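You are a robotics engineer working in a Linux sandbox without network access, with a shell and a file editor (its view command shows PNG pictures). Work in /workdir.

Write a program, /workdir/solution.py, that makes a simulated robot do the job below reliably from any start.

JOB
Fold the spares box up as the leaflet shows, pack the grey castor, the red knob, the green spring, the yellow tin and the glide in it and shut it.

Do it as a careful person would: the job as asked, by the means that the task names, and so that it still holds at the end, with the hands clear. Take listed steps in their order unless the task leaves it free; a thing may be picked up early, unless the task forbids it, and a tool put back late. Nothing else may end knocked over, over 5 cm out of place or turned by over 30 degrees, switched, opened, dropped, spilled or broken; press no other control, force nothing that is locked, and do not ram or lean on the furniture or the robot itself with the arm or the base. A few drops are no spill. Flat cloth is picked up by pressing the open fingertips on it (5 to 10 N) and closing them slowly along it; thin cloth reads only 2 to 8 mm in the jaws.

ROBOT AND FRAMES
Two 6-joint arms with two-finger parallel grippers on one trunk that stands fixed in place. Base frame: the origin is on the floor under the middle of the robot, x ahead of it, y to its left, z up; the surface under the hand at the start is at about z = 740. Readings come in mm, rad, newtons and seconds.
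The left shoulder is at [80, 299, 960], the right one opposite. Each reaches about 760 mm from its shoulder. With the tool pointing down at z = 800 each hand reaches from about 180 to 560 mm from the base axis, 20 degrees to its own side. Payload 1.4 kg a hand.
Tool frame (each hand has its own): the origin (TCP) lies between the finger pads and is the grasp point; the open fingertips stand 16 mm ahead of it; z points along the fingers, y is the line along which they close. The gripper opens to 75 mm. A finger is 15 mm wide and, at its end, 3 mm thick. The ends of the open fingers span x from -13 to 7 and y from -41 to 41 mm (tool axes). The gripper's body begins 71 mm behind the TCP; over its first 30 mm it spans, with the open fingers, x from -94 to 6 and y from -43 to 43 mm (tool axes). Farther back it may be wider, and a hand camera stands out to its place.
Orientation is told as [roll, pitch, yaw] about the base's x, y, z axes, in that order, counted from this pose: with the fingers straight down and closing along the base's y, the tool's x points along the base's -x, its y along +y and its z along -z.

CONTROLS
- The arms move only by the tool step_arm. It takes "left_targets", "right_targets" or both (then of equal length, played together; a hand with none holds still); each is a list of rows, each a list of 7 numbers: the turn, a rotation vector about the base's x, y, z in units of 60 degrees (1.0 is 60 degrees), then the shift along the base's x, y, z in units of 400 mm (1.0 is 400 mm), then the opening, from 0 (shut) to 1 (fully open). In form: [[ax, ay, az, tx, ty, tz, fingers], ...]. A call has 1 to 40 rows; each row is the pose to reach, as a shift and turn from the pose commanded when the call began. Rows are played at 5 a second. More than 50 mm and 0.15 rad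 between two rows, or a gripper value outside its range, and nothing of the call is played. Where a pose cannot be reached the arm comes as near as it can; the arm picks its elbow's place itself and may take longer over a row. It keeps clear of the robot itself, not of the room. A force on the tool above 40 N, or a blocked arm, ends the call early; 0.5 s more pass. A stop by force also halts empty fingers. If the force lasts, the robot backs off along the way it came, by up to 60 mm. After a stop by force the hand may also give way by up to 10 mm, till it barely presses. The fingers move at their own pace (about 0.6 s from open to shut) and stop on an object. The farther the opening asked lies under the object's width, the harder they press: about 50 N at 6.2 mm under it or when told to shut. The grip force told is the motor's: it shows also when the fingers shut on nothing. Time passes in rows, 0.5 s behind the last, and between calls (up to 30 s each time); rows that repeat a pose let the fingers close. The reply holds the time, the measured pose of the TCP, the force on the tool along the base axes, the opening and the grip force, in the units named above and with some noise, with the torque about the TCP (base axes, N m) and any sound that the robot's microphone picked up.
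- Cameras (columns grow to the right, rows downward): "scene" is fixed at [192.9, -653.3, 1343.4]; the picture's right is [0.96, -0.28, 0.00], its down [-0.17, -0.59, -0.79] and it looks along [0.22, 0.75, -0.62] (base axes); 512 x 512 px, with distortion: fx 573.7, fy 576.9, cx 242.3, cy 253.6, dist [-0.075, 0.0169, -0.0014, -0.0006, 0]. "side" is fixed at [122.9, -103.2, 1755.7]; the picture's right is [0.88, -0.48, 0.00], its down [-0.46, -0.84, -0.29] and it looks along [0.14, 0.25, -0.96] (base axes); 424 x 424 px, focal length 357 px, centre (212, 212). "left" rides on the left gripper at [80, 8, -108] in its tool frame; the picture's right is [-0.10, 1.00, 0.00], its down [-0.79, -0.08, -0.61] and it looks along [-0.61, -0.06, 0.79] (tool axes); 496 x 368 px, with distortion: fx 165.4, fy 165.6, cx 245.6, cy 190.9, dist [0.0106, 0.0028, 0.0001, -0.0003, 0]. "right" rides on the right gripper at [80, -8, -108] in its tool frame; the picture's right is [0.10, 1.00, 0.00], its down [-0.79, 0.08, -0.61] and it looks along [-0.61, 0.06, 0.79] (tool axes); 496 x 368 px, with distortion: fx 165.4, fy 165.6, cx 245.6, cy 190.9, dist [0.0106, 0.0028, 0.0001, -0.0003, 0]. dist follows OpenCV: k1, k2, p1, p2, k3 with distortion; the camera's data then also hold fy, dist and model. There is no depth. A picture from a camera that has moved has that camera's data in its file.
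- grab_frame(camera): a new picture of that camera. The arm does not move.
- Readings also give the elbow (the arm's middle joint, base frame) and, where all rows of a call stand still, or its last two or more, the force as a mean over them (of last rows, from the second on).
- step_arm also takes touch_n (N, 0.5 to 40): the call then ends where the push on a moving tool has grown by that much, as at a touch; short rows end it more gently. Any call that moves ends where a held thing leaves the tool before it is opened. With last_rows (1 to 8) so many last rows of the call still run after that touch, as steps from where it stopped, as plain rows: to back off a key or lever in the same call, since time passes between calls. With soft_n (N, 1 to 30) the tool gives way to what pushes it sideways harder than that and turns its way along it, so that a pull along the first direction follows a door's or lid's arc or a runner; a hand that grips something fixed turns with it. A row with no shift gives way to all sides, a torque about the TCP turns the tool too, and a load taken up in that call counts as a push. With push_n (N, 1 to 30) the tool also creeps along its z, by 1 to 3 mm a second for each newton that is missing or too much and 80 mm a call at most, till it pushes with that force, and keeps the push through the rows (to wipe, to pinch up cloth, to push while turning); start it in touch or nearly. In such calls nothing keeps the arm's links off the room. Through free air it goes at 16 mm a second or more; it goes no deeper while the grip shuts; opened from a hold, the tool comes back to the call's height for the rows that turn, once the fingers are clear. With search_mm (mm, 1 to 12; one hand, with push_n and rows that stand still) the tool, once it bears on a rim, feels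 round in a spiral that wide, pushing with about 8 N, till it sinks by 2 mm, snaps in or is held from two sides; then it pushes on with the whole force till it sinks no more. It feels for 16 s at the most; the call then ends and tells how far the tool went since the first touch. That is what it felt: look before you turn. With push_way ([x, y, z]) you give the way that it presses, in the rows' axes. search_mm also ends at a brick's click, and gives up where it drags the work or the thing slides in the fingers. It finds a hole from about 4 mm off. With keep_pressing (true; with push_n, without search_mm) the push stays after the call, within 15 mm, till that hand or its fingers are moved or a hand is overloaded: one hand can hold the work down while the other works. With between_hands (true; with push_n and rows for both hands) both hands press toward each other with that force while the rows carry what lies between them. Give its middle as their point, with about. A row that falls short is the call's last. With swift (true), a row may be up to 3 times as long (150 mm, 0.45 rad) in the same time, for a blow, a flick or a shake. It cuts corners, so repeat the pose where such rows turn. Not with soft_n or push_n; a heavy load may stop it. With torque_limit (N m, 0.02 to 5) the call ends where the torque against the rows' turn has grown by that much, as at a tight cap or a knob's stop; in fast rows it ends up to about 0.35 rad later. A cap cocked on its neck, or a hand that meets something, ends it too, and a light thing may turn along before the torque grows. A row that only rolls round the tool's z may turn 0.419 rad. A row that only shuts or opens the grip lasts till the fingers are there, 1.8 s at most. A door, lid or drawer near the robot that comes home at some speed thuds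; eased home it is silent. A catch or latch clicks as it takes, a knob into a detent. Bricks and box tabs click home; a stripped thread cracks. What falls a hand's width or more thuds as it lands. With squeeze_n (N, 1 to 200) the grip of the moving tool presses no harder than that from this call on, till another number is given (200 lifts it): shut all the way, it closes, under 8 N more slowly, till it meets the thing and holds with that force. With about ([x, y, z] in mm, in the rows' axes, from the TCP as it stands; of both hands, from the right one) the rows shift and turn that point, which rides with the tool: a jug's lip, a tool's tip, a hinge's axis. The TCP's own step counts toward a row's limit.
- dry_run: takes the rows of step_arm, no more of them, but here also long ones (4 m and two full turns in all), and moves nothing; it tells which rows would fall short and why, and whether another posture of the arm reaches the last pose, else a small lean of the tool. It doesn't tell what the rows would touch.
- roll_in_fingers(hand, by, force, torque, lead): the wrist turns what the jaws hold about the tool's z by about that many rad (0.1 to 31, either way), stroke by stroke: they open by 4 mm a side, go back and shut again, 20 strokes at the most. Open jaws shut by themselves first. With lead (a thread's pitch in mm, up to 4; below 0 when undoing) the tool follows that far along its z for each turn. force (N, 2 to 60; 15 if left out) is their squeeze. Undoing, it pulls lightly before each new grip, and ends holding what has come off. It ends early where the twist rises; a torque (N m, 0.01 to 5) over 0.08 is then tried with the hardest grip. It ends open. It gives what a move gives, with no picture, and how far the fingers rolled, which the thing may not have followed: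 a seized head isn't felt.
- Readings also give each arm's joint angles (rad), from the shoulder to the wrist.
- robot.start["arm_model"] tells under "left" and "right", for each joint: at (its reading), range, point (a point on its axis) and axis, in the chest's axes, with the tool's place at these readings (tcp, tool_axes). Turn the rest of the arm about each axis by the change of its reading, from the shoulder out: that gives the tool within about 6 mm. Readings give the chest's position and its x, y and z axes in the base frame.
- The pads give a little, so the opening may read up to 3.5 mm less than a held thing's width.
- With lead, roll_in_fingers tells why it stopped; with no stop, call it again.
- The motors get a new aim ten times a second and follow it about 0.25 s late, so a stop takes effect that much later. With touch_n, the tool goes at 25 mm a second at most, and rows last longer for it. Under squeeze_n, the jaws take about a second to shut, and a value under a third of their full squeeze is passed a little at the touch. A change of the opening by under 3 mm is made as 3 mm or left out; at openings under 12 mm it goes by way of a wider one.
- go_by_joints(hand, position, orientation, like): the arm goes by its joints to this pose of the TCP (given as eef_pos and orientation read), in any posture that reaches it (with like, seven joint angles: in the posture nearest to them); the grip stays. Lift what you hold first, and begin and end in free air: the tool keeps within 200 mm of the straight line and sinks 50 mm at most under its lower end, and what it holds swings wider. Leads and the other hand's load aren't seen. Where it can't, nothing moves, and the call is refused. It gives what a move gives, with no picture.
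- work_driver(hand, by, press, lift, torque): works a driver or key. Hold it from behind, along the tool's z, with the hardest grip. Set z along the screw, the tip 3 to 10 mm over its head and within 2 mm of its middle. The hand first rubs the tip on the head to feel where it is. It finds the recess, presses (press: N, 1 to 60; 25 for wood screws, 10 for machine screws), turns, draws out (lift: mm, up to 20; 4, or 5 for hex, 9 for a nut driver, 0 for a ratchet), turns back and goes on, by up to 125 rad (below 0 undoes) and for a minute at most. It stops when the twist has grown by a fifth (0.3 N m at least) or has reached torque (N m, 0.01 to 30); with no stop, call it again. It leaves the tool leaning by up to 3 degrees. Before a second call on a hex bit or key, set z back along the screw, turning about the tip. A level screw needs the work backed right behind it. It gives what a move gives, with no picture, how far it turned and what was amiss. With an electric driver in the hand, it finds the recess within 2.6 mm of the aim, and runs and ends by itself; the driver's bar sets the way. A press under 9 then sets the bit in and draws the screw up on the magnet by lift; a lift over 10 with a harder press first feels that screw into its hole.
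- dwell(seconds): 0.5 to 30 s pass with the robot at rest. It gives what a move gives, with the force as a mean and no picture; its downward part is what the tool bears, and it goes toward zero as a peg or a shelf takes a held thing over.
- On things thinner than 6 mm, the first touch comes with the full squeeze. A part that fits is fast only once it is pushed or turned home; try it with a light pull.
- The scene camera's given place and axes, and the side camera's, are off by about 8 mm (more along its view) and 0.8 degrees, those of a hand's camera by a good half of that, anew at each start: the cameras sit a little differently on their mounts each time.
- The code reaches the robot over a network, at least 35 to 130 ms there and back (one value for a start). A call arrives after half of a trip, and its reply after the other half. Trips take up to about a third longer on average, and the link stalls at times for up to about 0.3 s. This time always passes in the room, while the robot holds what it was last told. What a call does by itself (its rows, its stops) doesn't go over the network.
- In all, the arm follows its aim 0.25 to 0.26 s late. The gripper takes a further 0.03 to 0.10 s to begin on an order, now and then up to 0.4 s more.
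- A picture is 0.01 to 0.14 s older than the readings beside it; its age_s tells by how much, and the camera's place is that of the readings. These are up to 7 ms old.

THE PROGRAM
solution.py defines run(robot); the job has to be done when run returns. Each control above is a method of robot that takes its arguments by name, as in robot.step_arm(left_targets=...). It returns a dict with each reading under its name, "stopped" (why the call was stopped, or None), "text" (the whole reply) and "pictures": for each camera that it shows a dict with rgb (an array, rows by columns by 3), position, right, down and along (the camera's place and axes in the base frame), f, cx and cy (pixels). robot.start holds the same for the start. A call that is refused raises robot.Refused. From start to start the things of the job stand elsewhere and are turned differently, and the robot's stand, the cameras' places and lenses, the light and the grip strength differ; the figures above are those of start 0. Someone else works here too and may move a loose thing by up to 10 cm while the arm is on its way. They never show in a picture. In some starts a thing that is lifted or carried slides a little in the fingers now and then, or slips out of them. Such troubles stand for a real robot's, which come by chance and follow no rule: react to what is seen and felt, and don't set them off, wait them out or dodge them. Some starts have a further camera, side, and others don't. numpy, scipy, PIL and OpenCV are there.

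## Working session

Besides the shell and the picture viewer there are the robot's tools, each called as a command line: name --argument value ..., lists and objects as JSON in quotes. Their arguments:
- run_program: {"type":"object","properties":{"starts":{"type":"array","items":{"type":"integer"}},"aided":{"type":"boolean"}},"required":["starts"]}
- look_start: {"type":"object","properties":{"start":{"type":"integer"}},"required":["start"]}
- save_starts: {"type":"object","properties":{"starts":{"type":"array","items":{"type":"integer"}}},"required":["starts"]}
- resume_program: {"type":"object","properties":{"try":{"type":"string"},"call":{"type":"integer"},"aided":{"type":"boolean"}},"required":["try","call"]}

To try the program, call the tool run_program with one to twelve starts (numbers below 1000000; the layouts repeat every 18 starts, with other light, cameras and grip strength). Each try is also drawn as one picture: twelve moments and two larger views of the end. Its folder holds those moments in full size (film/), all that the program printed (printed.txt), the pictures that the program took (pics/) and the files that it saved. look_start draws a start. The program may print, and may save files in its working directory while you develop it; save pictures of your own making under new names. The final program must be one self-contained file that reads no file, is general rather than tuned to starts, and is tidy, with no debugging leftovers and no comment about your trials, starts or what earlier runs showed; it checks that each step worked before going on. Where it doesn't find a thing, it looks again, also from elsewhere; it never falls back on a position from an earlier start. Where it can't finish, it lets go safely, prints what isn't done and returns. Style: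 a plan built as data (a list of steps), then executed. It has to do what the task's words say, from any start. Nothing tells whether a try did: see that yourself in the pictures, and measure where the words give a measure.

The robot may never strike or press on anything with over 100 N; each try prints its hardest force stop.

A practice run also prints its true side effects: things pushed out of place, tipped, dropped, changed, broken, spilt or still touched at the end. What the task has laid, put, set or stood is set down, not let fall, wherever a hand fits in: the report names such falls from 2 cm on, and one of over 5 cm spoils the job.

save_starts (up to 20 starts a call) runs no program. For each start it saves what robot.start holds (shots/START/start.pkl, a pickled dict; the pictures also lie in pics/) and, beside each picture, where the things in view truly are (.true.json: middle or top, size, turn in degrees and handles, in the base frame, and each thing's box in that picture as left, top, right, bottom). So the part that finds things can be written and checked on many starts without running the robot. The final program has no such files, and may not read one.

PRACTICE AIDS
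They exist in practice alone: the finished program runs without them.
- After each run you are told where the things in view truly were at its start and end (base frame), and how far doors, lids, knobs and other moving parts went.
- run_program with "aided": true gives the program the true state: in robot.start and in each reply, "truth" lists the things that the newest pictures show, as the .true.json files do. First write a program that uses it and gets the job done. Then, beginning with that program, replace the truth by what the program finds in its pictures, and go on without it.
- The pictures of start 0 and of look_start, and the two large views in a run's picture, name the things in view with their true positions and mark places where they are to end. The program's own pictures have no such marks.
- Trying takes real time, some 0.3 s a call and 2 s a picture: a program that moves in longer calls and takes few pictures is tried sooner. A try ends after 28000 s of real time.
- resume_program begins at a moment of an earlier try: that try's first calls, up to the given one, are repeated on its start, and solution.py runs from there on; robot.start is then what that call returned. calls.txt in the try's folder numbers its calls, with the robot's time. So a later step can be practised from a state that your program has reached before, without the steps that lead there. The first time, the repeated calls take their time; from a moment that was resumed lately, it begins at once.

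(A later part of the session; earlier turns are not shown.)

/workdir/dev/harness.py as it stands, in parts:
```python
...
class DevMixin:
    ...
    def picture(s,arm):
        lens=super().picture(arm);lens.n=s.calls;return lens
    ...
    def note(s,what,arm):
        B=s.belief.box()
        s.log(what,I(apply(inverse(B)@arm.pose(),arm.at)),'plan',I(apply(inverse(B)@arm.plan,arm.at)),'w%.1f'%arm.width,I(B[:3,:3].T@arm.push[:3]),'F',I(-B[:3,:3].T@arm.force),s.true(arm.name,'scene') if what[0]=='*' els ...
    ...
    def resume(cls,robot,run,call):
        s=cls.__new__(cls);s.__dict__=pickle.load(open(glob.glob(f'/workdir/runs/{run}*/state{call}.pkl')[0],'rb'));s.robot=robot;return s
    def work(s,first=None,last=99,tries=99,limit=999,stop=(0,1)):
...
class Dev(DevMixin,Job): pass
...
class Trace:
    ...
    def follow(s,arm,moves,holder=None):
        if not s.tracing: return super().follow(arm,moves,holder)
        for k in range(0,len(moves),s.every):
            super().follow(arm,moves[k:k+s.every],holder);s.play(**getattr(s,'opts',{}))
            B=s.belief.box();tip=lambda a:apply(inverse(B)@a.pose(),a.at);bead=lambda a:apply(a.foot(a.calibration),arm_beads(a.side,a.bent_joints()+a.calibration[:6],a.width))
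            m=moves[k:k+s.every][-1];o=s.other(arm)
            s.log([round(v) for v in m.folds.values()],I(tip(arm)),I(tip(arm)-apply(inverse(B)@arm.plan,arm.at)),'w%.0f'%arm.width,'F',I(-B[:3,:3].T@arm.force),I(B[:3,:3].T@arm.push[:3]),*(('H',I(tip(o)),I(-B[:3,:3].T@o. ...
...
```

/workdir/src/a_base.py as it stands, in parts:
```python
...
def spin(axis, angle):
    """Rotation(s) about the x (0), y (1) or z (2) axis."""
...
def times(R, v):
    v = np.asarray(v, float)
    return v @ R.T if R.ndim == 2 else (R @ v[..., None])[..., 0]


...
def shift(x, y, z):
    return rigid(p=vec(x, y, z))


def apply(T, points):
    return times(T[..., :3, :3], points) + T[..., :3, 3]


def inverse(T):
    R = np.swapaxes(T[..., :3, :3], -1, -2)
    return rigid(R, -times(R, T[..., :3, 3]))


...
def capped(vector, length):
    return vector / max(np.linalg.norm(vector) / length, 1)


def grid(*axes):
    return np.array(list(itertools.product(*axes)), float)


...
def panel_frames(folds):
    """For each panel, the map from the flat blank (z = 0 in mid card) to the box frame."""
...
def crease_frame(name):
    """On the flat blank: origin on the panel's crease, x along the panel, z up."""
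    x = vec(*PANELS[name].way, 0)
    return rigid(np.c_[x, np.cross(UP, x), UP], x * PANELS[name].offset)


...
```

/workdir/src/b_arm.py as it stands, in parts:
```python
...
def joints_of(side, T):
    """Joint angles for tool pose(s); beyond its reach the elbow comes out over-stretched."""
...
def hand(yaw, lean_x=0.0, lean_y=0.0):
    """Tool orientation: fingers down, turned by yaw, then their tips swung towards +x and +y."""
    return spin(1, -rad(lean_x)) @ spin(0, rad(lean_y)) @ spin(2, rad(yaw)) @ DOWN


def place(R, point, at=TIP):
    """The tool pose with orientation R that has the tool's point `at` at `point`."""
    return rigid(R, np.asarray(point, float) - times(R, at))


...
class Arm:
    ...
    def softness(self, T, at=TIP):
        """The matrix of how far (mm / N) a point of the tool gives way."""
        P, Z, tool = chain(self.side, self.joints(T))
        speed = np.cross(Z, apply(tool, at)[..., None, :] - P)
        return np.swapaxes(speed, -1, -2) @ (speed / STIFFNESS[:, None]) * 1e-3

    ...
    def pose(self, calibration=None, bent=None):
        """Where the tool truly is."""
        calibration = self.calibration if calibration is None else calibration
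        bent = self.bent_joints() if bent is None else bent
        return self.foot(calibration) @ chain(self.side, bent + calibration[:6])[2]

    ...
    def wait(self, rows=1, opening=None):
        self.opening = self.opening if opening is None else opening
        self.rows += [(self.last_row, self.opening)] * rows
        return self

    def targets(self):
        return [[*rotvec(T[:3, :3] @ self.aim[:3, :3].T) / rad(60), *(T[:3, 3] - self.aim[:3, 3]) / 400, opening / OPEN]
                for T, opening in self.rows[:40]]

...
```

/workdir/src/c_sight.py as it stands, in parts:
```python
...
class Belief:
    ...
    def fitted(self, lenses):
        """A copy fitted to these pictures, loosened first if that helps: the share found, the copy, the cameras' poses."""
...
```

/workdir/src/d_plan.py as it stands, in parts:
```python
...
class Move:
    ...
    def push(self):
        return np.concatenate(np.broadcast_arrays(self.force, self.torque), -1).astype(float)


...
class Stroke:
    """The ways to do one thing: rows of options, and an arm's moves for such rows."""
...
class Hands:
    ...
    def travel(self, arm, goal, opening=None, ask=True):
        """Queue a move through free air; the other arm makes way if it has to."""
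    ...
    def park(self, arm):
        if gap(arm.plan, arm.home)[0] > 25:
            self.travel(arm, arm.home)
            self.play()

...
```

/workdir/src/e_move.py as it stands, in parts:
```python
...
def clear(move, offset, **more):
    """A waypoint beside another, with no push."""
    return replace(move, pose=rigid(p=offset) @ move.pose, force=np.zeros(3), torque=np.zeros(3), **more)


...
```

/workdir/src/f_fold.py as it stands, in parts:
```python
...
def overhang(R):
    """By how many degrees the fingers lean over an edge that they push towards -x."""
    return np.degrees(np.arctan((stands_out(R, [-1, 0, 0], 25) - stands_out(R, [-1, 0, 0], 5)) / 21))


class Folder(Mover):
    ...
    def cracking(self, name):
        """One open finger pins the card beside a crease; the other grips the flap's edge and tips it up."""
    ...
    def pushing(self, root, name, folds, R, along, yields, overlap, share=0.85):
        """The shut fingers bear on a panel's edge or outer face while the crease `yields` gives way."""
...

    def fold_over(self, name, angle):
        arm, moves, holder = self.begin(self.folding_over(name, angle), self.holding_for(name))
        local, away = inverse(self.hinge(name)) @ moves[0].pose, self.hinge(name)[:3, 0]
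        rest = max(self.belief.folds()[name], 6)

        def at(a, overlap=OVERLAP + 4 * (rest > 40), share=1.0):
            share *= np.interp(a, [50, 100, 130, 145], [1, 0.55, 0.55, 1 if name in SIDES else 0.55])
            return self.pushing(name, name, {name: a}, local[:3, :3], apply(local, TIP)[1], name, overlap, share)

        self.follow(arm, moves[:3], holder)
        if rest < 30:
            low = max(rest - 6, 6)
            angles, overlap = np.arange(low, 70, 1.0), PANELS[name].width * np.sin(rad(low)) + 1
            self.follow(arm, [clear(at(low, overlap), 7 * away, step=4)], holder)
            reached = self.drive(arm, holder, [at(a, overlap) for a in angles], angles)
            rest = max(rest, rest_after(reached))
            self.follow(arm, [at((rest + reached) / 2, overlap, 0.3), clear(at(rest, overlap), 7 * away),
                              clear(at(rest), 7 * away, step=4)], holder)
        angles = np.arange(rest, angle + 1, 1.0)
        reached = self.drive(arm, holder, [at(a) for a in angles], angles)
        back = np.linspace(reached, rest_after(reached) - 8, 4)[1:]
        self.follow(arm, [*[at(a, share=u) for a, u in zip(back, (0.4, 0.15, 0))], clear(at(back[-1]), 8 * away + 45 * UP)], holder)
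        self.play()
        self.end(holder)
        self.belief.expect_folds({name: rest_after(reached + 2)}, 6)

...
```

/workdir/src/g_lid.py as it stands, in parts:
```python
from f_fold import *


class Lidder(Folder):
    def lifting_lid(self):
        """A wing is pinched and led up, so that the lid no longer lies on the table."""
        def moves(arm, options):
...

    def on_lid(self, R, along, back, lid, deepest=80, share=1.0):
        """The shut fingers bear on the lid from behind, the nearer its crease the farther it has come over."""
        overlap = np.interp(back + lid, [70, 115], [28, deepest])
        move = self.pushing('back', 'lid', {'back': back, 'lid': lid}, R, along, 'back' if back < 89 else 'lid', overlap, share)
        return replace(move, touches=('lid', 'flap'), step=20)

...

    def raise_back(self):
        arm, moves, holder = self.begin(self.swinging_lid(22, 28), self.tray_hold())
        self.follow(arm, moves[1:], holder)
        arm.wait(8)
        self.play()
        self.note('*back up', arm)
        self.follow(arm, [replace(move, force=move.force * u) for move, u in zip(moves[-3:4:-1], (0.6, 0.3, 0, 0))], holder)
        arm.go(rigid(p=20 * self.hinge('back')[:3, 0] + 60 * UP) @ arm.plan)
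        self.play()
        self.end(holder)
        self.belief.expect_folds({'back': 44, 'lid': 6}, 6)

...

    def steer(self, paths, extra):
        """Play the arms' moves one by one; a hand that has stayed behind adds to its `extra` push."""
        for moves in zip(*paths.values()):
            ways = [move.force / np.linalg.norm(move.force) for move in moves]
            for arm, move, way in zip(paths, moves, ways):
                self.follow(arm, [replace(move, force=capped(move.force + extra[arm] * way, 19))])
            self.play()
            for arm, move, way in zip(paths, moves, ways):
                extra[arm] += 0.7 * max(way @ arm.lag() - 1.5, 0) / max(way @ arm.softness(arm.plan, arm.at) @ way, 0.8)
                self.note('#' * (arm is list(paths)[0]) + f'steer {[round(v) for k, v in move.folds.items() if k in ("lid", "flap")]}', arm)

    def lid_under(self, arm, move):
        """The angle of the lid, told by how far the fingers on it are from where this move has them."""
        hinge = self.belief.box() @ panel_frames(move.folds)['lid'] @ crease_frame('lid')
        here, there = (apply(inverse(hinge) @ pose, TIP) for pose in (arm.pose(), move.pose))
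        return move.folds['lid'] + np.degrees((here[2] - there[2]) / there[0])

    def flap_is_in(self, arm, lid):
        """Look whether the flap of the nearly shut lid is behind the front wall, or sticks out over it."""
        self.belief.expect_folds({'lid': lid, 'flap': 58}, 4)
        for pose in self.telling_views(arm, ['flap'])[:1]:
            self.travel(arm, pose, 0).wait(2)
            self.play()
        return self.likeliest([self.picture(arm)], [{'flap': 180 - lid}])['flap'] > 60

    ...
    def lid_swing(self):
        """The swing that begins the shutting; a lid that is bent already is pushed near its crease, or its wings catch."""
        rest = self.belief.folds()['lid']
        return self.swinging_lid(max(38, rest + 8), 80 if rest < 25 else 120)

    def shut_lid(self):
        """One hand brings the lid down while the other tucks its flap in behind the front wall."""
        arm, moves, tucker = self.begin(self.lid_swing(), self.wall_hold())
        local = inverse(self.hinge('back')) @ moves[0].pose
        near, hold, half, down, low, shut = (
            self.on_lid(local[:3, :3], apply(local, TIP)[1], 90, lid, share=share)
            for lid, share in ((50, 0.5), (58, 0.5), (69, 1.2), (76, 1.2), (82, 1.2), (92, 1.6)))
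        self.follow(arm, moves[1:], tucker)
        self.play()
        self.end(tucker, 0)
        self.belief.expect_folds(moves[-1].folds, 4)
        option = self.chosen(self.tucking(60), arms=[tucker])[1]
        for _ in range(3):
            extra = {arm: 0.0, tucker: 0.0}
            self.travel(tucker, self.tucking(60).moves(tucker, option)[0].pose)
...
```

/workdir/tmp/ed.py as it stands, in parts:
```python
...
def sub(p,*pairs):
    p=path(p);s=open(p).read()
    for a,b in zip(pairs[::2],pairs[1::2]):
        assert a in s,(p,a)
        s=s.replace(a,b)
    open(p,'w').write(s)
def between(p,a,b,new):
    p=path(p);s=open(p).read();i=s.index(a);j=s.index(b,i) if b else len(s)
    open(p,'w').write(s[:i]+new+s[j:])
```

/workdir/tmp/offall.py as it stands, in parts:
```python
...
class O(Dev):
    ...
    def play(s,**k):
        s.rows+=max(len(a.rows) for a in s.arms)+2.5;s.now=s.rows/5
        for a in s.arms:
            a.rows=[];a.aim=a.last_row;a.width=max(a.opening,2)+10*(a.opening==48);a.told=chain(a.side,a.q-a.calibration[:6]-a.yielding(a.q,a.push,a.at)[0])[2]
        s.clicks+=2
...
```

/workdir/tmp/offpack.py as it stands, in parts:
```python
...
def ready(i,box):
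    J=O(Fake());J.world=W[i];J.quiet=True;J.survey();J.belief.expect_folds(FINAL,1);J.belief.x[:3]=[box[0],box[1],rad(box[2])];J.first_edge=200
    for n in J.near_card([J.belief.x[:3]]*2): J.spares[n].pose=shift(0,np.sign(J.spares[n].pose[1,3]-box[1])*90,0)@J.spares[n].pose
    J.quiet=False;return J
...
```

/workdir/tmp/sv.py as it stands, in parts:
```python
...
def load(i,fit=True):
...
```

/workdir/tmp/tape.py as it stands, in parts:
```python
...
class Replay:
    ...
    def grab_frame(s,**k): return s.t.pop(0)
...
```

```bash
cd /workdir/tmp; cat ed.py; cat > e1.py <<'E'
from ed import *
between('g_lid','    def on_lid(','    def raise_back(','''    def on_lid(self, R, along, back, lid, deepest=80, share=1.0, span=0):
        """The foremost finger bears on the lid from behind, the nearer its crease the farther it has come over."""
        overlap = np.interp(back + lid, [70, 115], [28, deepest])
        move = self.pushing('back', 'lid', {'back': back, 'lid': lid}, R, along, 'back' if back < 89 else 'lid', overlap, share)
        behind = np.sign(move.pose[..., :3, 1] @ self.hinge('back')[:3, 0]) * span / 2
        return replace(move, pose=move.pose @ shift(0, behind, 0), opening=span, at=vec(0, -behind, TIP[2]),
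                       touches=('back', 'lid', 'flap'), step=20)

    def swinging_lid(self, last, deepest, span=0):
        """The lid is pushed until the back wall stands, and on until the lid's crease is at `last`."""
        folds = self.belief.folds()
        start, upright = np.array([folds['back'], folds['lid']]), np.array([90, min(last, 22 + folds['lid'])])
        path = [*np.linspace(start, upright, 7), *np.linspace(upright, (90, last), 3)[1:]]

        def moves(arm, options):
            along, R = options.T[0], hand(*options.T[1:])
            away, pushes = self.hinge('back')[:3, 0], [self.on_lid(R, along, *angles, deepest, span=span) for angles in path]
            cost = abs(along) / 100 + abs(options.T[3]) / 80 + (overhang(R) + 25) ** 2 / 2000
            return [clear(pushes[0], 40 * away + 55 * UP, cost=cost), clear(pushes[0], 34 * away, step=15),
                    replace(pushes[0], step=5), *pushes[1:]]

        if span:
            return Stroke(grid((-30, 0, 30), (-90, 90), [-42], (-20, -10, 0, 10, 20)), moves)
        options = grid((-30, 0, 30), range(-90, 91, 30), (-42, -30, -18), (-20, 0, 20))
        return Stroke(options[overhang(hand(*options.T[1:])) < 5], moves)

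''')
between('g_lid','    def steer(','    def flap_is_in(','''    def steer(self, paths, extra):
        """Play the arms' moves one by one; a hand that has stayed behind adds to its `extra` push.

        The first hand's rear finger keeps the box from sliding away under the push of the second hand.
        """
        for moves in zip(*paths.values()):
            ways = [move.force / (np.linalg.norm(move.force) + 1e-6) for move in moves]
            first, *rest = [replace(move, force=capped(move.force + extra[arm] * way, 19)) for arm, move, way in zip(paths, moves, ways)]
            brace = sum(move.force for move in rest) * np.array([-0.8, -0.8, 0])
            lever = times(first.pose[:3, :3], first.at * [0, -2, 0])
            for arm, move in zip(paths, [replace(first, force=first.force + brace, torque=np.cross(lever, brace)), *rest]):
                self.follow(arm, [move])
            self.play()
            for arm, move, way in zip(paths, moves, ways):
                extra[arm] += 0.7 * max(way @ arm.lag() - 1.5, 0) / max(way @ arm.softness(arm.plan, arm.at) @ way, 0.8)
                self.note('#' * (arm is list(paths)[0]) + f'steer {[round(v) for k, v in move.folds.items() if k in ("lid", "flap")]}', arm)

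    def lid_under(self, arm, move):
        """The angle of the lid, told by how far the finger on it is from where this move has it."""
        hinge = self.belief.box() @ panel_frames(move.folds)['lid'] @ crease_frame('lid')
        here, there = (apply(inverse(hinge) @ pose, move.at) for pose in (arm.pose(), move.pose))
        return move.folds['lid'] + np.degrees((here[2] - there[2]) / there[0])

''')
sub('g_lid','''        return self.swinging_lid(max(38, rest + 8), 80 if rest < 25 else 120)''','''        return self.swinging_lid(max(38, rest + 8), 80 if rest < 25 else 120, SPAN)''',
'''        near, hold, half, down, low, shut = (
            self.on_lid(local[:3, :3], apply(local, TIP)[1], 90, lid, share=share)
''','''        near, hold, half, down, low, shut = (
            self.on_lid(spin(1, rad(min(56 - lid, 0))) @ local[:3, :3], apply(local, TIP)[1], 90, lid, 93 - 0.2 * lid, share, SPAN)
''','''from f_fold import *

''','''from f_fold import *
# ---------------------------------------------------------------- the lid

SPAN = 72  # opening with which one finger bears on the lid and the other reaches behind the back wall

''')
sub('f_fold','''            self.follow(arm, [clear(at(low, overlap), 7 * away, step=4)], holder)
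''','''            self.slip_under(arm, at(low, overlap), away)
''','''    def fold_over(self, name, angle):''','''    def slip_under(self, arm, move, away):
        """Feel for the table beside a flap's edge, and skim over it to this move's pose."""
        self.follow(arm, [replace(clear(move, 7 * away), force=-3 * UP, step=4, pause=1)])
        self.play()
        self.note('landed', arm)
        skim = (1.5 - arm.lag()[2]) * UP
        self.follow(arm, [clear(move, 7 * away + skim), replace(clear(move, skim), force=-3.5 * away, step=3, pause=1)])
        self.play()
        self.note('#skimmed', arm)

    def fold_over(self, name, angle):''')
E
python3 e1.py; cat off4.py | head -40; cat offpack.py | head -30
```

```text
def path(p):
    p=p if p.endswith('.py') else p+'.py'
    return '/workdir/src/'+p if '/' not in p else '/workdir/'+p
def sub(p,*pairs):
    p=path(p);s=open(p).read()
    for a,b in zip(pairs[::2],pairs[1::2]):
        assert a in s,(p,a)
        s=s.replace(a,b)
    open(p,'w').write(s)
def between(p,a,b,new):
    p=path(p);s=open(p).read();i=s.index(a);j=s.index(b,i) if b else len(s)
    open(p,'w').write(s[:i]+new+s[j:])
from offpack import *
O.likeliest=lambda s,l,g:g[0]
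for i,box in ((0,(405,-15,7)),(2,(405,-55,0)),(3,(405,60,167)),(5,(425,-15,-7)),(5,(385,25,-14))):
    J=ready(i,box);print('##',box)
    J.spares={}
    J.belief.expect_folds({**dict.fromkeys(CREASES,0),**dict.fromkeys(SIDES+EARS,90),'top':8,'inner':5},1)
    J.chosen(J.rolling_front(),J.holding_base())
    J.belief.expect_folds({'front':52,'top':55,'inner':64},1)
    try: J.chosen(J.rolling_front(),J.holding_base())
    except Trouble as e: print(e)
    J.belief.expect_folds(FINAL,1)
    try: J.shut_lid();J.press_top(0,-45)
    except Trouble as e: print('X',e)
import sys; sys.path.insert(0,'/workdir/tmp')
from offall import *
FINAL={**dict.fromkeys(SIDES+EARS+FRONT,90),**dict.fromkeys(WINGS,96),'flap':50,'back':44,'lid':6}
def ready(i,box):
    J=O(Fake());J.world=W[i];J.quiet=True;J.survey();J.belief.expect_folds(FINAL,1);J.belief.x[:3]=[box[0],box[1],rad(box[2])];J.first_edge=200
    for n in J.near_card([J.belief.x[:3]]*2): J.spares[n].pose=shift(0,np.sign(J.spares[n].pose[1,3]-box[1])*90,0)@J.spares[n].pose
    J.quiet=False;return J
if __name__=='__main__':
  for i,box in ((0,(405,-15,7)),(2,(405,-55,0)),(3,(405,-15,14)),(5,(425,-15,-7))):
    J=ready(i,box)
    for st in PLAN[8:13]:
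        n=st.arguments[0];t=time.time();print(n,I(J.spares[n].pose[:2,3]))
        try: J.put_in(*st.arguments)
        except Trouble as e: print('X',e)
        T=inverse(J.belief.box())@J.spares[n].pose;print('   ->',I(T[:2,3]),round(yaw_of(T)),'%.1fs'%(time.time()-t))
```

```bash
cd /workdir/tmp; cat > e2.py <<'E'
from ed import *
sub('f_fold','''            low = max(rest - 6, 6)
            angles, overlap = np.arange(low, 70, 1.0), PANELS[name].width * np.sin(rad(low)) + 1
            self.slip_under(arm, at(low, overlap), away)
''','''            low, width = max(rest - 6, 6), PANELS[name].width
            overlap = width * np.sin(rad(low)) + 1
            angles = np.arange(low + np.degrees(self.slip_under(arm, at(low, overlap), away) / width), 70, 1.0)
''','''and skim over it to this move's pose."""''','''and skim over it to this move's pose; returns how much higher that is."""''',
'''        self.note('#skimmed', arm)
''','''        self.note('#skimmed', arm)
        return max(skim[2], 0)
''')
E
python3 e2.py; cat > off5.py <<'E'
from offpack import *
O.likeliest=lambda s,l,g:g[0]
for i,box in ((0,(405,-15,7)),(2,(405,-55,0)),(3,(405,60,167)),(5,(425,-15,-7)),(5,(385,25,-14)),(5,(383,-57,14)),(5,(429,-94,24)),(5,(365,-15,180))):
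    J=ready(i,box);print('##',box)
    J.spares={}
    try: J.shut_lid()
    except Trouble as e: print('X',e)
E
export OMP_NUM_THREADS=1; python3 off5.py 2>&1 | grep -E '##|choose|X|Err|Trace|File' | cut -c1-150;  python3 off5.py 2>&1 | head -30 | cut -c1-150
```

```text
## (405, -15, 7)
0 choose swinging_lid 0.75 left [  0. -90. -42.   0.] [  0. -71. -90.   0.  32.] 0.1s
0 choose tucking 0.4 right [ 0.  0.  0. 32.] None 0.1s
## (405, -55, 0)
0 choose swinging_lid 0.75 left [  0. -90. -42.   0.] [  0. -71. -90.   0.  32.] 0.1s
0 choose tucking 0.4 right [ 0.  0.  0. 32.] None 0.1s
## (405, 60, 167)
0 choose swinging_lid 0.75 right [  0.  90. -42.   0.] [  0. -71. -90.   0.  32.] 0.1s
0 choose tucking 0.41 left [  0. 180.   0.  32.] None 0.1s
## (425, -15, -7)
0 choose swinging_lid 1.12 left [  0. -90. -42. -10.] [  0. -71. -45.   0.  32.] 0.2s
0 choose tucking 0.4 right [ 0.  0.  0. 32.] None 0.1s
## (385, 25, -14)
0 choose swinging_lid 1.18 left [  0. -90. -42. -10.] [  0. -71. -45.   0.  32.] 0.1s
0 choose tucking 0.4 right [ 0.  0.  0. 32.] None 0.1s
## (383, -57, 14)
0 choose swinging_lid 0.75 left [  0. -90. -42.   0.] [  0. -71. -90.   0.  32.] 0.1s
0 choose tucking 0.4 right [ 0.  0.  0. 32.] None 0.1s
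## (429, -94, 24)
0 choose swinging_lid 0.79 left [  0. -90. -42.   0.] [  0. -71. -90.   0.  32.] 0.1s
0 choose tucking 0.77 right [ 0.  0. 15. 32.] None 0.0s
## (365, -15, 180)
0 choose swinging_lid 0.99 right [  0.  90. -42.   0.] [   0.  -71. -135.    0.   32.] 0.2s
0 choose tucking 0.4 left [  0. 180.   0.  32.] None 0.1s
## (405, -15, 7)
0 choose swinging_lid 0.75 left [  0. -90. -42.   0.] [  0. -71. -90.   0.  32.] 0.1s
0 choose tucking 0.4 right [ 0.  0.  0. 32.] None 0.1s
0   view right 66 [-160  -80  206] 90 0.4s
## (405, -55, 0)
0 choose swinging_lid 0.75 left [  0. -90. -42.   0.] [  0. -71. -90.   0.  32.] 0.1s
0 choose tucking 0.4 right [ 0.  0.  0. 32.] None 0.1s
0   view right 76 [-160  -80  206] 90 0.5s
## (405, 60, 167)
0 choose swinging_lid 0.75 right [  0.  90. -42.   0.] [  0. -71. -90.   0.  32.] 0.2s
0 choose tucking 0.41 left [  0. 180.   0.  32.] None 0.1s
0   view left 70 [160   0 206] 90 0.5s
## (425, -15, -7)
0 choose swinging_lid 1.12 left [  0. -90. -42. -10.] [  0. -71. -45.   0.  32.] 0.1s
0 choose tucking 0.4 right [ 0.  0.  0. 32.] None 0.1s
0   view right 65 [-160  -80  206] 90 0.4s
## (385, 25, -14)
0 choose swinging_lid 1.18 left [  0. -90. -42. -10.] [  0. -71. -45.   0.  32.] 0.1s
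0 choose tucking 0.4 right [ 0.  0.  0. 32.] None 0.1s
0   view right 61 [-80 -80 206] -45 0.4s
## (383, -57, 14)
0 choose swinging_lid 0.75 left [  0. -90. -42.   0.] [  0. -71. -90.   0.  32.] 0.1s
0 choose tucking 0.4 right [ 0.  0.  0. 32.] None 0.1s
0   view right 76 [-160    0  206] 90 0.5s
## (429, -94, 24)
0 choose swinging_lid 0.79 left [  0. -90. -42.   0.] [  0. -71. -90.   0.  32.] 0.1s
0 choose tucking 0.77 right [ 0.  0. 15. 32.] None 0.0s
0   view right 69 [-160    0  206] 90 0.4s
## (365, -15, 180)
0 choose swinging_lid 0.99 right [  0.  90. -42.   0.] [   0.  -71. -135.    0.   32.] 0.2s
```

```bash
cd /workdir; cat > solution.py <<'E'
import sys; sys.path.insert(0,'/workdir/dev')
from harness import *
@brief
def run(robot):
    t=robot.start['time_s'];print('clock',time.strftime('%X'),t)
    if t<60:
        J=Dev.resume(robot,'068_start69',24);J.echo=True;arm=J.arms[0]
        out=[]
        for yaw in (0,45,90,-45,-90):
          for lean in (-10,5,25):
            for y in (180,240,300,360,420):
              for z in (765,830,900):
                Ts=[place(hand(yaw,lean),[x,y,z]) for x in range(330,134,-5)]
                arm.rows=[(T,75) for T in Ts]
                try: r=robot.dry_run(left_targets=arm.targets())['text']
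                except robot.Refused as e: r='REF '+str(e)
                out.append((yaw,lean,y,z,r))
        arm.rows=[];pickle.dump(out,open('probe.pkl','wb'));print(out[37][4][:700])
        m=J.cracking('right side').moves(arm,np.array([0,-1,0,47.]))
        J.park(J.arms[1]);J.travel(arm,m[0].pose,OPEN).wait(1);J.play()
        print('aim',np.round(joints_of(1,arm.aim),3).tolist())
        for k in range(8):
            r=robot.dwell(seconds=0.5);print(r['left_joint angles'],r['left_eef_pos'],r['left_force'])
        robot.grab_frame(camera='scene')
    elif t<100:
        J=Dev.resume(robot,'068_start71',36);J.work(first=1,last=1,tries=6)
    else:
        J=Dev.resume(robot,'068_start58',573);J.work(first=13,last=13,tries=1)
    print('clock',time.strftime('%X'))
E
```

```text
(no output)
```

resume_program --try "068_start71" --call 36 --aided true

```text
start 71: the program ran to its end; ended at 314 s after 119 calls; force stops 0; side effects: none; picture: runs/069_start71/film.png
truly, at the start (base frame, mm): spares box middle [384.0, -124.0, 741.0], turned 17.0 degrees; grey castor middle [300.0, -350.0, 760.0], turned -85.0 degrees; spares box inside top [383.0, -123.0, 743.0], turned 17.0 degrees; red knob middle [384.0, -390.0, 756.0], turned 180.0 degrees; green spring middle [577.0, -247.0, 753.0], turned -83.0 degrees; yellow tin middle [255.0, 276.0, 751.0], turned 34.0 degrees; glide middle [413.0, 353.0, 760.0], turned -17.0 degrees; spares box lid middle [325.0, 68.0, 741.0], turned to 0.0 degrees (shut 90.0, open 0.0); spares box lid flap middle [297.0, 157.0, 741.0], turned to 0.0 degrees (shut 90.0, open 0.0); spares box right lid wing middle [431.0, 104.0, 741.0], turned to 0.0 degrees (shut 90.0, open 0.0); spares box back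 wall middle [353.0, -26.0, 741.0], turned to -0.0 degrees (shut 90.0, open 0.0); spares box left lid wing middle [216.0, 38.0, 741.0], turned to 0.0 degrees (shut 90.0, open 0.0); spares box left front ear middle [296.0, -259.0, 741.0], turned to -0.0 degrees (shut 90.0, open 0.0); grey castor wheels middle [277.0, -352.0, 760.0], turned to -0.0 degrees (shut 0.0, open 360.0); spares box right back ear middle [471.0, 10.0, 741.0], turned to 0.0 degrees (shut 90.0, open 0.0); spares box left back ear middle [236.0, -62.0, 741.0], turned to 0.0 degrees (shut 90.0, open 0.0)
truly, at the end (base frame, mm): spares box middle [383.0, -124.0, 742.0], turned 17.0 degrees; grey castor middle [300.0, -350.0, 760.0], turned -85.0 degrees; spares box inside top [382.0, -123.0, 743.0], turned 17.0 degrees; red knob middle [384.0, -390.0, 756.0], turned 180.0 degrees; green spring middle [577.0, -247.0, 753.0], turned -83.0 degrees; yellow tin middle [255.0, 276.0, 751.0], turned 34.0 degrees; glide middle [413.0, 353.0, 760.0], turned -17.0 degrees; grey castor wheels middle [277.0, -352.0, 760.0], turned to -0.0 degrees (shut 0.0, open 360.0); spares box left front ear middle [310.0, -253.0, 767.0], turned to -18.2 degrees (shut 90.0, open 0.0); spares box inner wall middle [430.0, -280.0, 742.0], turned to -0.0 degrees (shut 90.0, open 0.0); spares box wall top middle [422.0, -252.0, 742.0], turned to -0.0 degrees (shut 90.0, open 0.0); spares box front wall middle [413.0, -223.0, 742.0], turned to 0.0 degrees (shut 90.0, open 0.0); spares box left side middle [288.0, -153.0, 768.0], turned to 85.6 degrees (shut 90.0, open 0.0); spares box lid flap middle [296.0, 157.0, 742.0], turned to 0.0 degrees (shut 90.0, open 0.0); spares box right front ear middle [514.0, -191.0, 767.0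], turned to -12.1 degrees (shut 90.0, open 0.0); spares box right lid wing middle [430.0, 104.0, 742.0], turned to 0.0 degrees (shut 90.0, open 0.0)
truly, parts that move: spares box lid turns from 90 (shut) to 0 (open) degrees: 0 at the start, -0.1 to 0 on the way, -0.1 at the end; spares box lid flap turns from 90 (shut) to 0 (open) degrees: 0 at the start, 0 to 0 on the way, 0 at the end; spares box right lid wing turns from 90 (shut) to 0 (open) degrees: 0 at the start, 0 to 0 on the way, 0 at the end; spares box back wall turns from 90 (shut) to 0 (open) degrees: -0 at the start, -0 to 0.2 on the way, 0.1 at the end; spares box left lid wing turns from 90 (shut) to 0 (open) degrees: 0 at the start, 0 to 0 on the way, 0 at the end; spares box left front ear turns from 90 (shut) to 0 (open) degrees: -0 at the start, -39.3 to 0.1 on the way, -18.2 at the end; grey castor wheels turns from 0 (shut) to 360 (open) degrees: -0 at the start, -0 to -0 on the way, -0 at the end; spares box right back ear turns from 90 (shut) to 0 (open) degrees: 0 at the start, -30.8 to 0.1 on the way, -12.1 at the end
clock 21:39:01 80.0
clock 21:44:50
```

resume_program --try "068_start69" --call 24 --aided true

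```text
start 69: the program ran to its end; ended at 83 s after 236 calls; force stops 0; side effects: none; picture: runs/070_start69/film.png
truly, at the start (base frame, mm): spares box middle [410.0, 18.0, 741.0], turned -3.0 degrees; grey castor middle [350.0, -250.0, 760.0], turned -85.0 degrees; spares box inside top [410.0, 20.0, 743.0], turned -3.0 degrees; red knob middle [559.0, -187.0, 756.0], turned -100.0 degrees; green spring middle [476.0, -321.0, 753.0], turned 34.0 degrees; yellow tin middle [597.0, 285.0, 751.0], turned 161.0 degrees; glide middle [469.0, 457.0, 760.0], turned -27.0 degrees; spares box left front ear middle [281.0, -77.0, 741.0], turned to -0.0 degrees (shut 90.0, open 0.0); spares box left side middle [287.0, 25.0, 741.0], turned to 0.0 degrees (shut 90.0, open 0.0); spares box wall top middle [402.0, -115.0, 741.0], turned to -0.0 degrees (shut 90.0, open 0.0); spares box front wall middle [404.0, -85.0, 741.0], turned to -0.0 degrees (shut 90.0, open 0.0); grey castor wheels middle [327.0, -252.0, 760.0], turned to -0.0 degrees (shut 0.0, open 360.0); spares box inner wall middle [401.0, -144.0, 741.0], turned to -0.0 degrees (shut 90.0, open 0.0); spares box lid flap middle [426.0, 312.0, 741.0], turned to 0.0 degrees (shut 90.0, open 0.0); spares box left back ear middle [293.0, 127.0, 741.0], turned to 0.0 degrees (shut 90.0, open 0.0); spares box left lid wing middle [309.0, 229.0, 741.0], turned to 0.0 degrees (shut 90.0, open 0.0)
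truly, at the end (base frame, mm): spares box middle [410.0, 18.0, 741.0], turned -3.0 degrees; grey castor middle [350.0, -250.0, 760.0], turned -85.0 degrees; spares box inside top [410.0, 20.0, 743.0], turned -3.0 degrees; red knob middle [559.0, -187.0, 756.0], turned -100.0 degrees; green spring middle [476.0, -321.0, 753.0], turned 34.0 degrees; yellow tin middle [597.0, 285.0, 751.0], turned 161.0 degrees; glide middle [469.0, 457.0, 760.0], turned -27.0 degrees; spares box right side middle [533.0, 11.0, 741.0], turned to 0.0 degrees (shut 90.0, open 0.0); spares box right front ear middle [527.0, -91.0, 741.0], turned to -0.0 degrees (shut 90.0, open 0.0); spares box right back ear middle [538.0, 113.0, 741.0], turned to 0.0 degrees (shut 90.0, open 0.0); spares box front wall middle [404.0, -85.0, 741.0], turned to -0.0 degrees (shut 90.0, open 0.0); spares box back wall middle [416.0, 121.0, 741.0], turned to -0.0 degrees (shut 90.0, open 0.0); spares box wall top middle [402.0, -115.0, 741.0], turned to -0.0 degrees (shut 90.0, open 0.0); leaflet middle [724.0, 17.0, 873.0], turned -90.0 degrees; spares box inner wall middle [401.0, -144.0, 741.0], turned to -0.0 degrees (shut 90.0, open 0.0); spares box right lid wing middle [533.0, 216.0, 741.0], turned to 0.0 degrees (shut 90.0, open 0.0)
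truly, parts that move: spares box left front ear turns from 90 (shut) to 0 (open) degrees: -0 at the start, -0 to -0 on the way, -0 at the end; spares box left side turns from 90 (shut) to 0 (open) degrees: 0 at the start, 0 to 0 on the way, 0 at the end; spares box wall top turns from 90 (shut) to 0 (open) degrees: -0 at the start, -0 to -0 on the way, -0 at the end; spares box front wall turns from 90 (shut) to 0 (open) degrees: -0 at the start, -0 to -0 on the way, -0 at the end; grey castor wheels turns from 0 (shut) to 360 (open) degrees: -0 at the start, -0 to -0 on the way, -0 at the end; spares box inner wall turns from 90 (shut) to 0 (open) degrees: -0 at the start, -0 to -0 on the way, -0 at the end; spares box lid flap turns from 90 (shut) to 0 (open) degrees: 0 at the start, 0 to 0 on the way, 0 at the end; spares box left back ear turns from 90 (shut) to 0 (open) degrees: 0 at the start, 0 to 0 on the way, 0 at the end
clock 21:46:45 47.7
left hand would fall short: row 15, 16, 17, 18, 19, 20, 21, 22, 23, 24, 25, 26, 27, 28, 29, 30, 31, 32, 33, 34, 35, 36, 37, 38, 39, 40 (row 15: the arm would meet the robot's body; short by 5.0 mm and 0.0 rad; no clear posture reaches the last pose from here)
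aim [0.506, 1.264, 0.509, 1.323, 1.542, 2.001]
[0.504, 1.262, 0.0, 0.497, 1.21, 1.546, 1.997] [548.9, -19.8, 820.5] [-9.9, 6.3, -1.5]
[0.504, 1.262, 0.0, 0.553, 1.21, 1.546, 1.997] [537.3, -13.8, 803.0] [-32.4, 17.9, -5.7]
[0.504, 1.262, 0.0, 0.553, 1.21, 1.546, 1.997] [537.3, -13.8, 803.0] [-32.8, 17.9, -6.1]
[0.504, 1.264, 0.0, 0.553, 1.21, 1.546, 1.997] [537.3, -13.9, 803.0] [-32.6, 18.8, -5.9]
[0.504, 1.264, 0.0, 0.553, 1.21, 1.546, 1.997] [537.2, -13.9, 802.9] [-31.6, 18.2, -6.2]
[0.504, 1.264, 0.0, 0.553, 1.21, 1.546, 1.997] [537.2, -14.0, 802.8] [-32.7, 17.7, -5.8]
[0.504, 1.264, 0.0, 0.553, 1.21, 1.546, 1.997] [537.1, -14.0, 802.7] [-32.1, 17.7, -6.7]
[0.504, 1.264, 0.0, 0.553, 1.21, 1.546, 1.997] [537.1, -14.0, 802.7] [-32.2, 18.1, -4.8]
clock 21:49:27
```

```bash
cd /workdir; ls runs/070_start69/pics runs/070_start69/film; python3 - <<'E'
import cv2,glob,numpy as np
a=cv2.imread(sorted(glob.glob('runs/070_start69/pics/*scene.png'))[-1]);b=cv2.imread(sorted(glob.glob('runs/070_start69/film/*'))[-1])
print(a.shape,b.shape);b=cv2.resize(b,(int(b.shape[1]*700/b.shape[0]),700));a=cv2.resize(a,(700,700),interpolation=cv2.INTER_CUBIC)
cv2.imwrite('tmp/m.jpg',np.hstack([a,b]))
E
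grep -E 'landed|skimmed|drive' runs/069_start71/log.txt | cut -c1-150
```

```text
runs/070_start69/film:
00_0s.png
01_8s.png
02_24s.png
03_31s.png
04_38s.png
05_45s.png
06_55s.png
07_60s.png
08_65s.png
09_74s.png
10_83s.png
11_83s.png

runs/070_start69/pics:
031_right.json
031_right.png
273_scene.json
273_scene.png
(512, 512, 3) (400, 640, 3)
58 landed [161  32   2] plan [163  31   0] w0.0 [ 0  0 -3] F [-2  0 -5] 
60 #skimmed [154  30   3] plan [156  31   3] w0.0 [-4  0  0] F [-8  4  0] 382 -124 17.0 Rside=20
67 *driven [124  30  35] plan [124  30  36] w0.0 [-5  0  2] F [-8  4  1] 382 -124 17.0 Rside=69
67   drive 17 -> 68 of 69 7 calls
83 *driven [61 27 29] plan [62 29 28] w0.0 [ -6   1 -10] F [ -3  -5 -10] 382 -124 17.0 Rbe=-31 Rfe=-31 Rside=148
83   drive 31 -> 148 of 152 16 calls
112 landed [-165  -30    4] plan [-163  -31    0] w0.0 [ 0  0 -3] F [  4   4 -14] 
114 #skimmed [-155  -31    6] plan [-156  -31    6] w0.0 [4 0 0] F [4 0 0] 383 -124 17.0 Lside=12 Rbe=-12 Rside=84
122 *driven [-103  -34   54] plan [-124  -31   46] w0.0 [4 0 1] F [1 1 1] 383 -124 17.0 Lside=26 Rbe=-12 Rside=84
122   drive 13 -> 70 of 70 8 calls
138 *driven [-65 -28  25] plan [-63 -30  24] w0.0 [ 12  -1 -20] F [  4   1 -14] 383 -124 17.0 Lbe=-44 Lfe=-39 Lside=151 Rbe=-12 Rside=84
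138   drive 32 -> 148 of 153 16 calls
```

View /workdir/tmp/m.jpg

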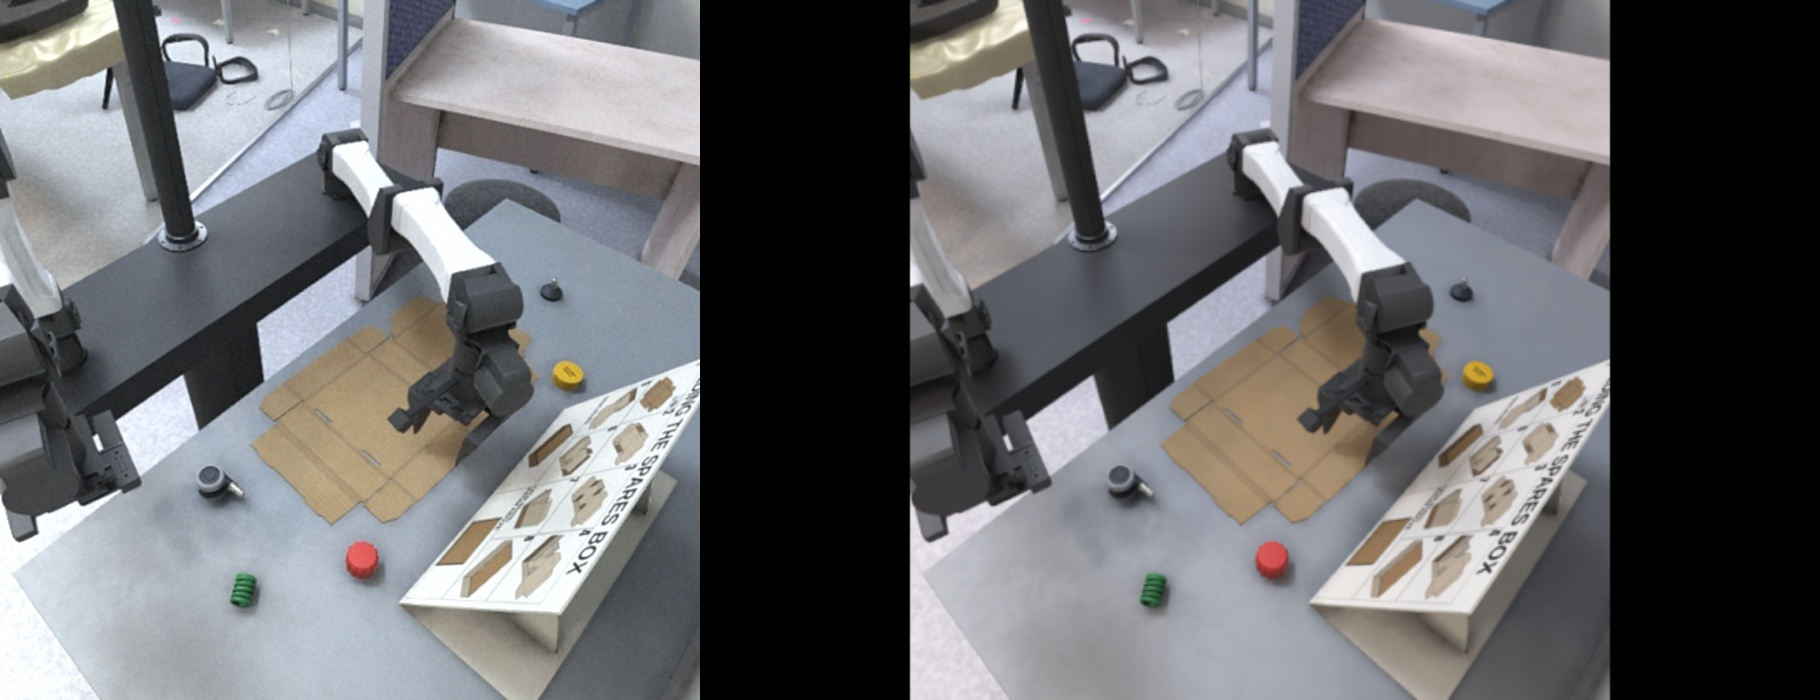

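```bash
cd /workdir; cat > solution.py <<'E'
import sys; sys.path.insert(0,'/workdir/dev')
from harness import *
@brief
def run(robot):
    J=Dev.resume(robot,'068_start69',24);J.echo=True;arm=J.arms[0]
    m=J.cracking('right side').moves(arm,np.array([0,-1,0,47.]))
    J.park(J.arms[1]);P=m[0].pose
    J.travel(arm,shift(-50,35,0)@P,OPEN).wait(1);J.play()
    def show():
        for k in range(2):
            r=robot.dwell(seconds=0.5);print('  ',r['left_joint angles'],r['left_force'],r['left_ft_torque'])
        return r
    for u in (1,.7,.4,.2,0,.5):
        arm.go(shift(-50*u,35*u,0)@P).wait(1);J.play()
        print(u,'aim',np.round(joints_of(1,arm.aim),3).tolist(),'\n   now',np.round(joints_of(1,arm.told),3).tolist(),arm.force);r=show()
        lens=J.picture(arm);print('   fit',round(J.belief.fitted([lens])[0],2))
    print(r['text'])
E
python3 - <<'E'
import pickle,re,sys
sys.path.insert(0,'/workdir/dev')
out=pickle.load(open('/workdir/runs/070_start69/probe.pkl','rb'))
import collections
T=collections.defaultdict(list)
for yaw,lean,y,z,r in out:
    m=re.search(r'\(row (\d+): ([^;]*)',r)
    T[yaw,lean,z].append(f"{330-5*(int(m[1])-1)}{'b' if 'body' in m[2] else 'j'}" if m else ('REF' if r.startswith('REF') else 'ok'))
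for k,v in T.items(): print(k,*v)
E
```

```text
(0, -10, 765) 160b 160b 180b 160b 160b
(0, -10, 830) 165b 180b 200b 165b 165b
(0, -10, 900) ok ok 165b ok ok
(0, 5, 765) 175b 200b 210b 195b 175b
(0, 5, 830) 170b 220b 235b 185b 170b
(0, 5, 900) ok 135b 210b 135b ok
(0, 25, 765) 310b 310b 310b 310b 310b
(0, 25, 830) 180b 240b 260b 200b 180b
(0, 25, 900) ok 245b 265b 190b ok
(45, -10, 765) 195b 195b 195b 195b 165b
(45, -10, 830) 190b 190b 190b 190b 150b
(45, -10, 900) ok 150b 145b 145b ok
(45, 5, 765) 215b 215b 215b 215b 190b
(45, 5, 830) 200b 200b 200b 215b 185b
(45, 5, 900) ok 175b 165b 185b ok
(45, 25, 765) 295b 295b 295b 295b 295b
(45, 25, 830) 220b 220b 220b 245b 210b
(45, 25, 900) 155b 200b 190b 245b 205b
(90, -10, 765) 210b 210b 210b 210b 210b
(90, -10, 830) 200b 200b 200b 200b 200b
(90, -10, 900) 160j 170b 170b 140b ok
(90, 5, 765) 230b 230b 230b 230b 230b
(90, 5, 830) 210j 210b 210b 210b 210b
(90, 5, 900) 210j 195b 190b 165b ok
(90, 25, 765) 260j 255j 250b 250b 250b
(90, 25, 830) 260j 235b 235b 235b 235b
(90, 25, 900) 260j 215b 215b 190b 170b
(-45, -10, 765) 195b 195b 195b 195b 195b
(-45, -10, 830) 190b 190b 190b 190b 190b
(-45, -10, 900) ok 140b 150b 150b ok
(-45, 5, 765) 215b 215b 215b 215b 215b
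(-45, 5, 830) 200b 200b 200b 200b 200b
(-45, 5, 900) ok 180b 165b 175b ok
(-45, 25, 765) 280b 280b 280b 275b 235b
(-45, 25, 830) 220b 235b 220b 220b 220b
(-45, 25, 900) 205b 225b 190b 200b 155b
(-90, -10, 765) 210b 210b 210b 210b 210b
(-90, -10, 830) 200b 200b 200b 200b 200b
(-90, -10, 900) ok 140b 165b 170b 160j
(-90, 5, 765) 230b 230b 230b 230b 230b
(-90, 5, 830) 210b 210b 210b 210b 210j
(-90, 5, 900) ok 165b 190b 190b 210j
(-90, 25, 765) 250b 250b 250b 255j 260j
(-90, 25, 830) 235b 235b 235b 235b 260j
(-90, 25, 900) 155b 185b 215b 220b 260j
```

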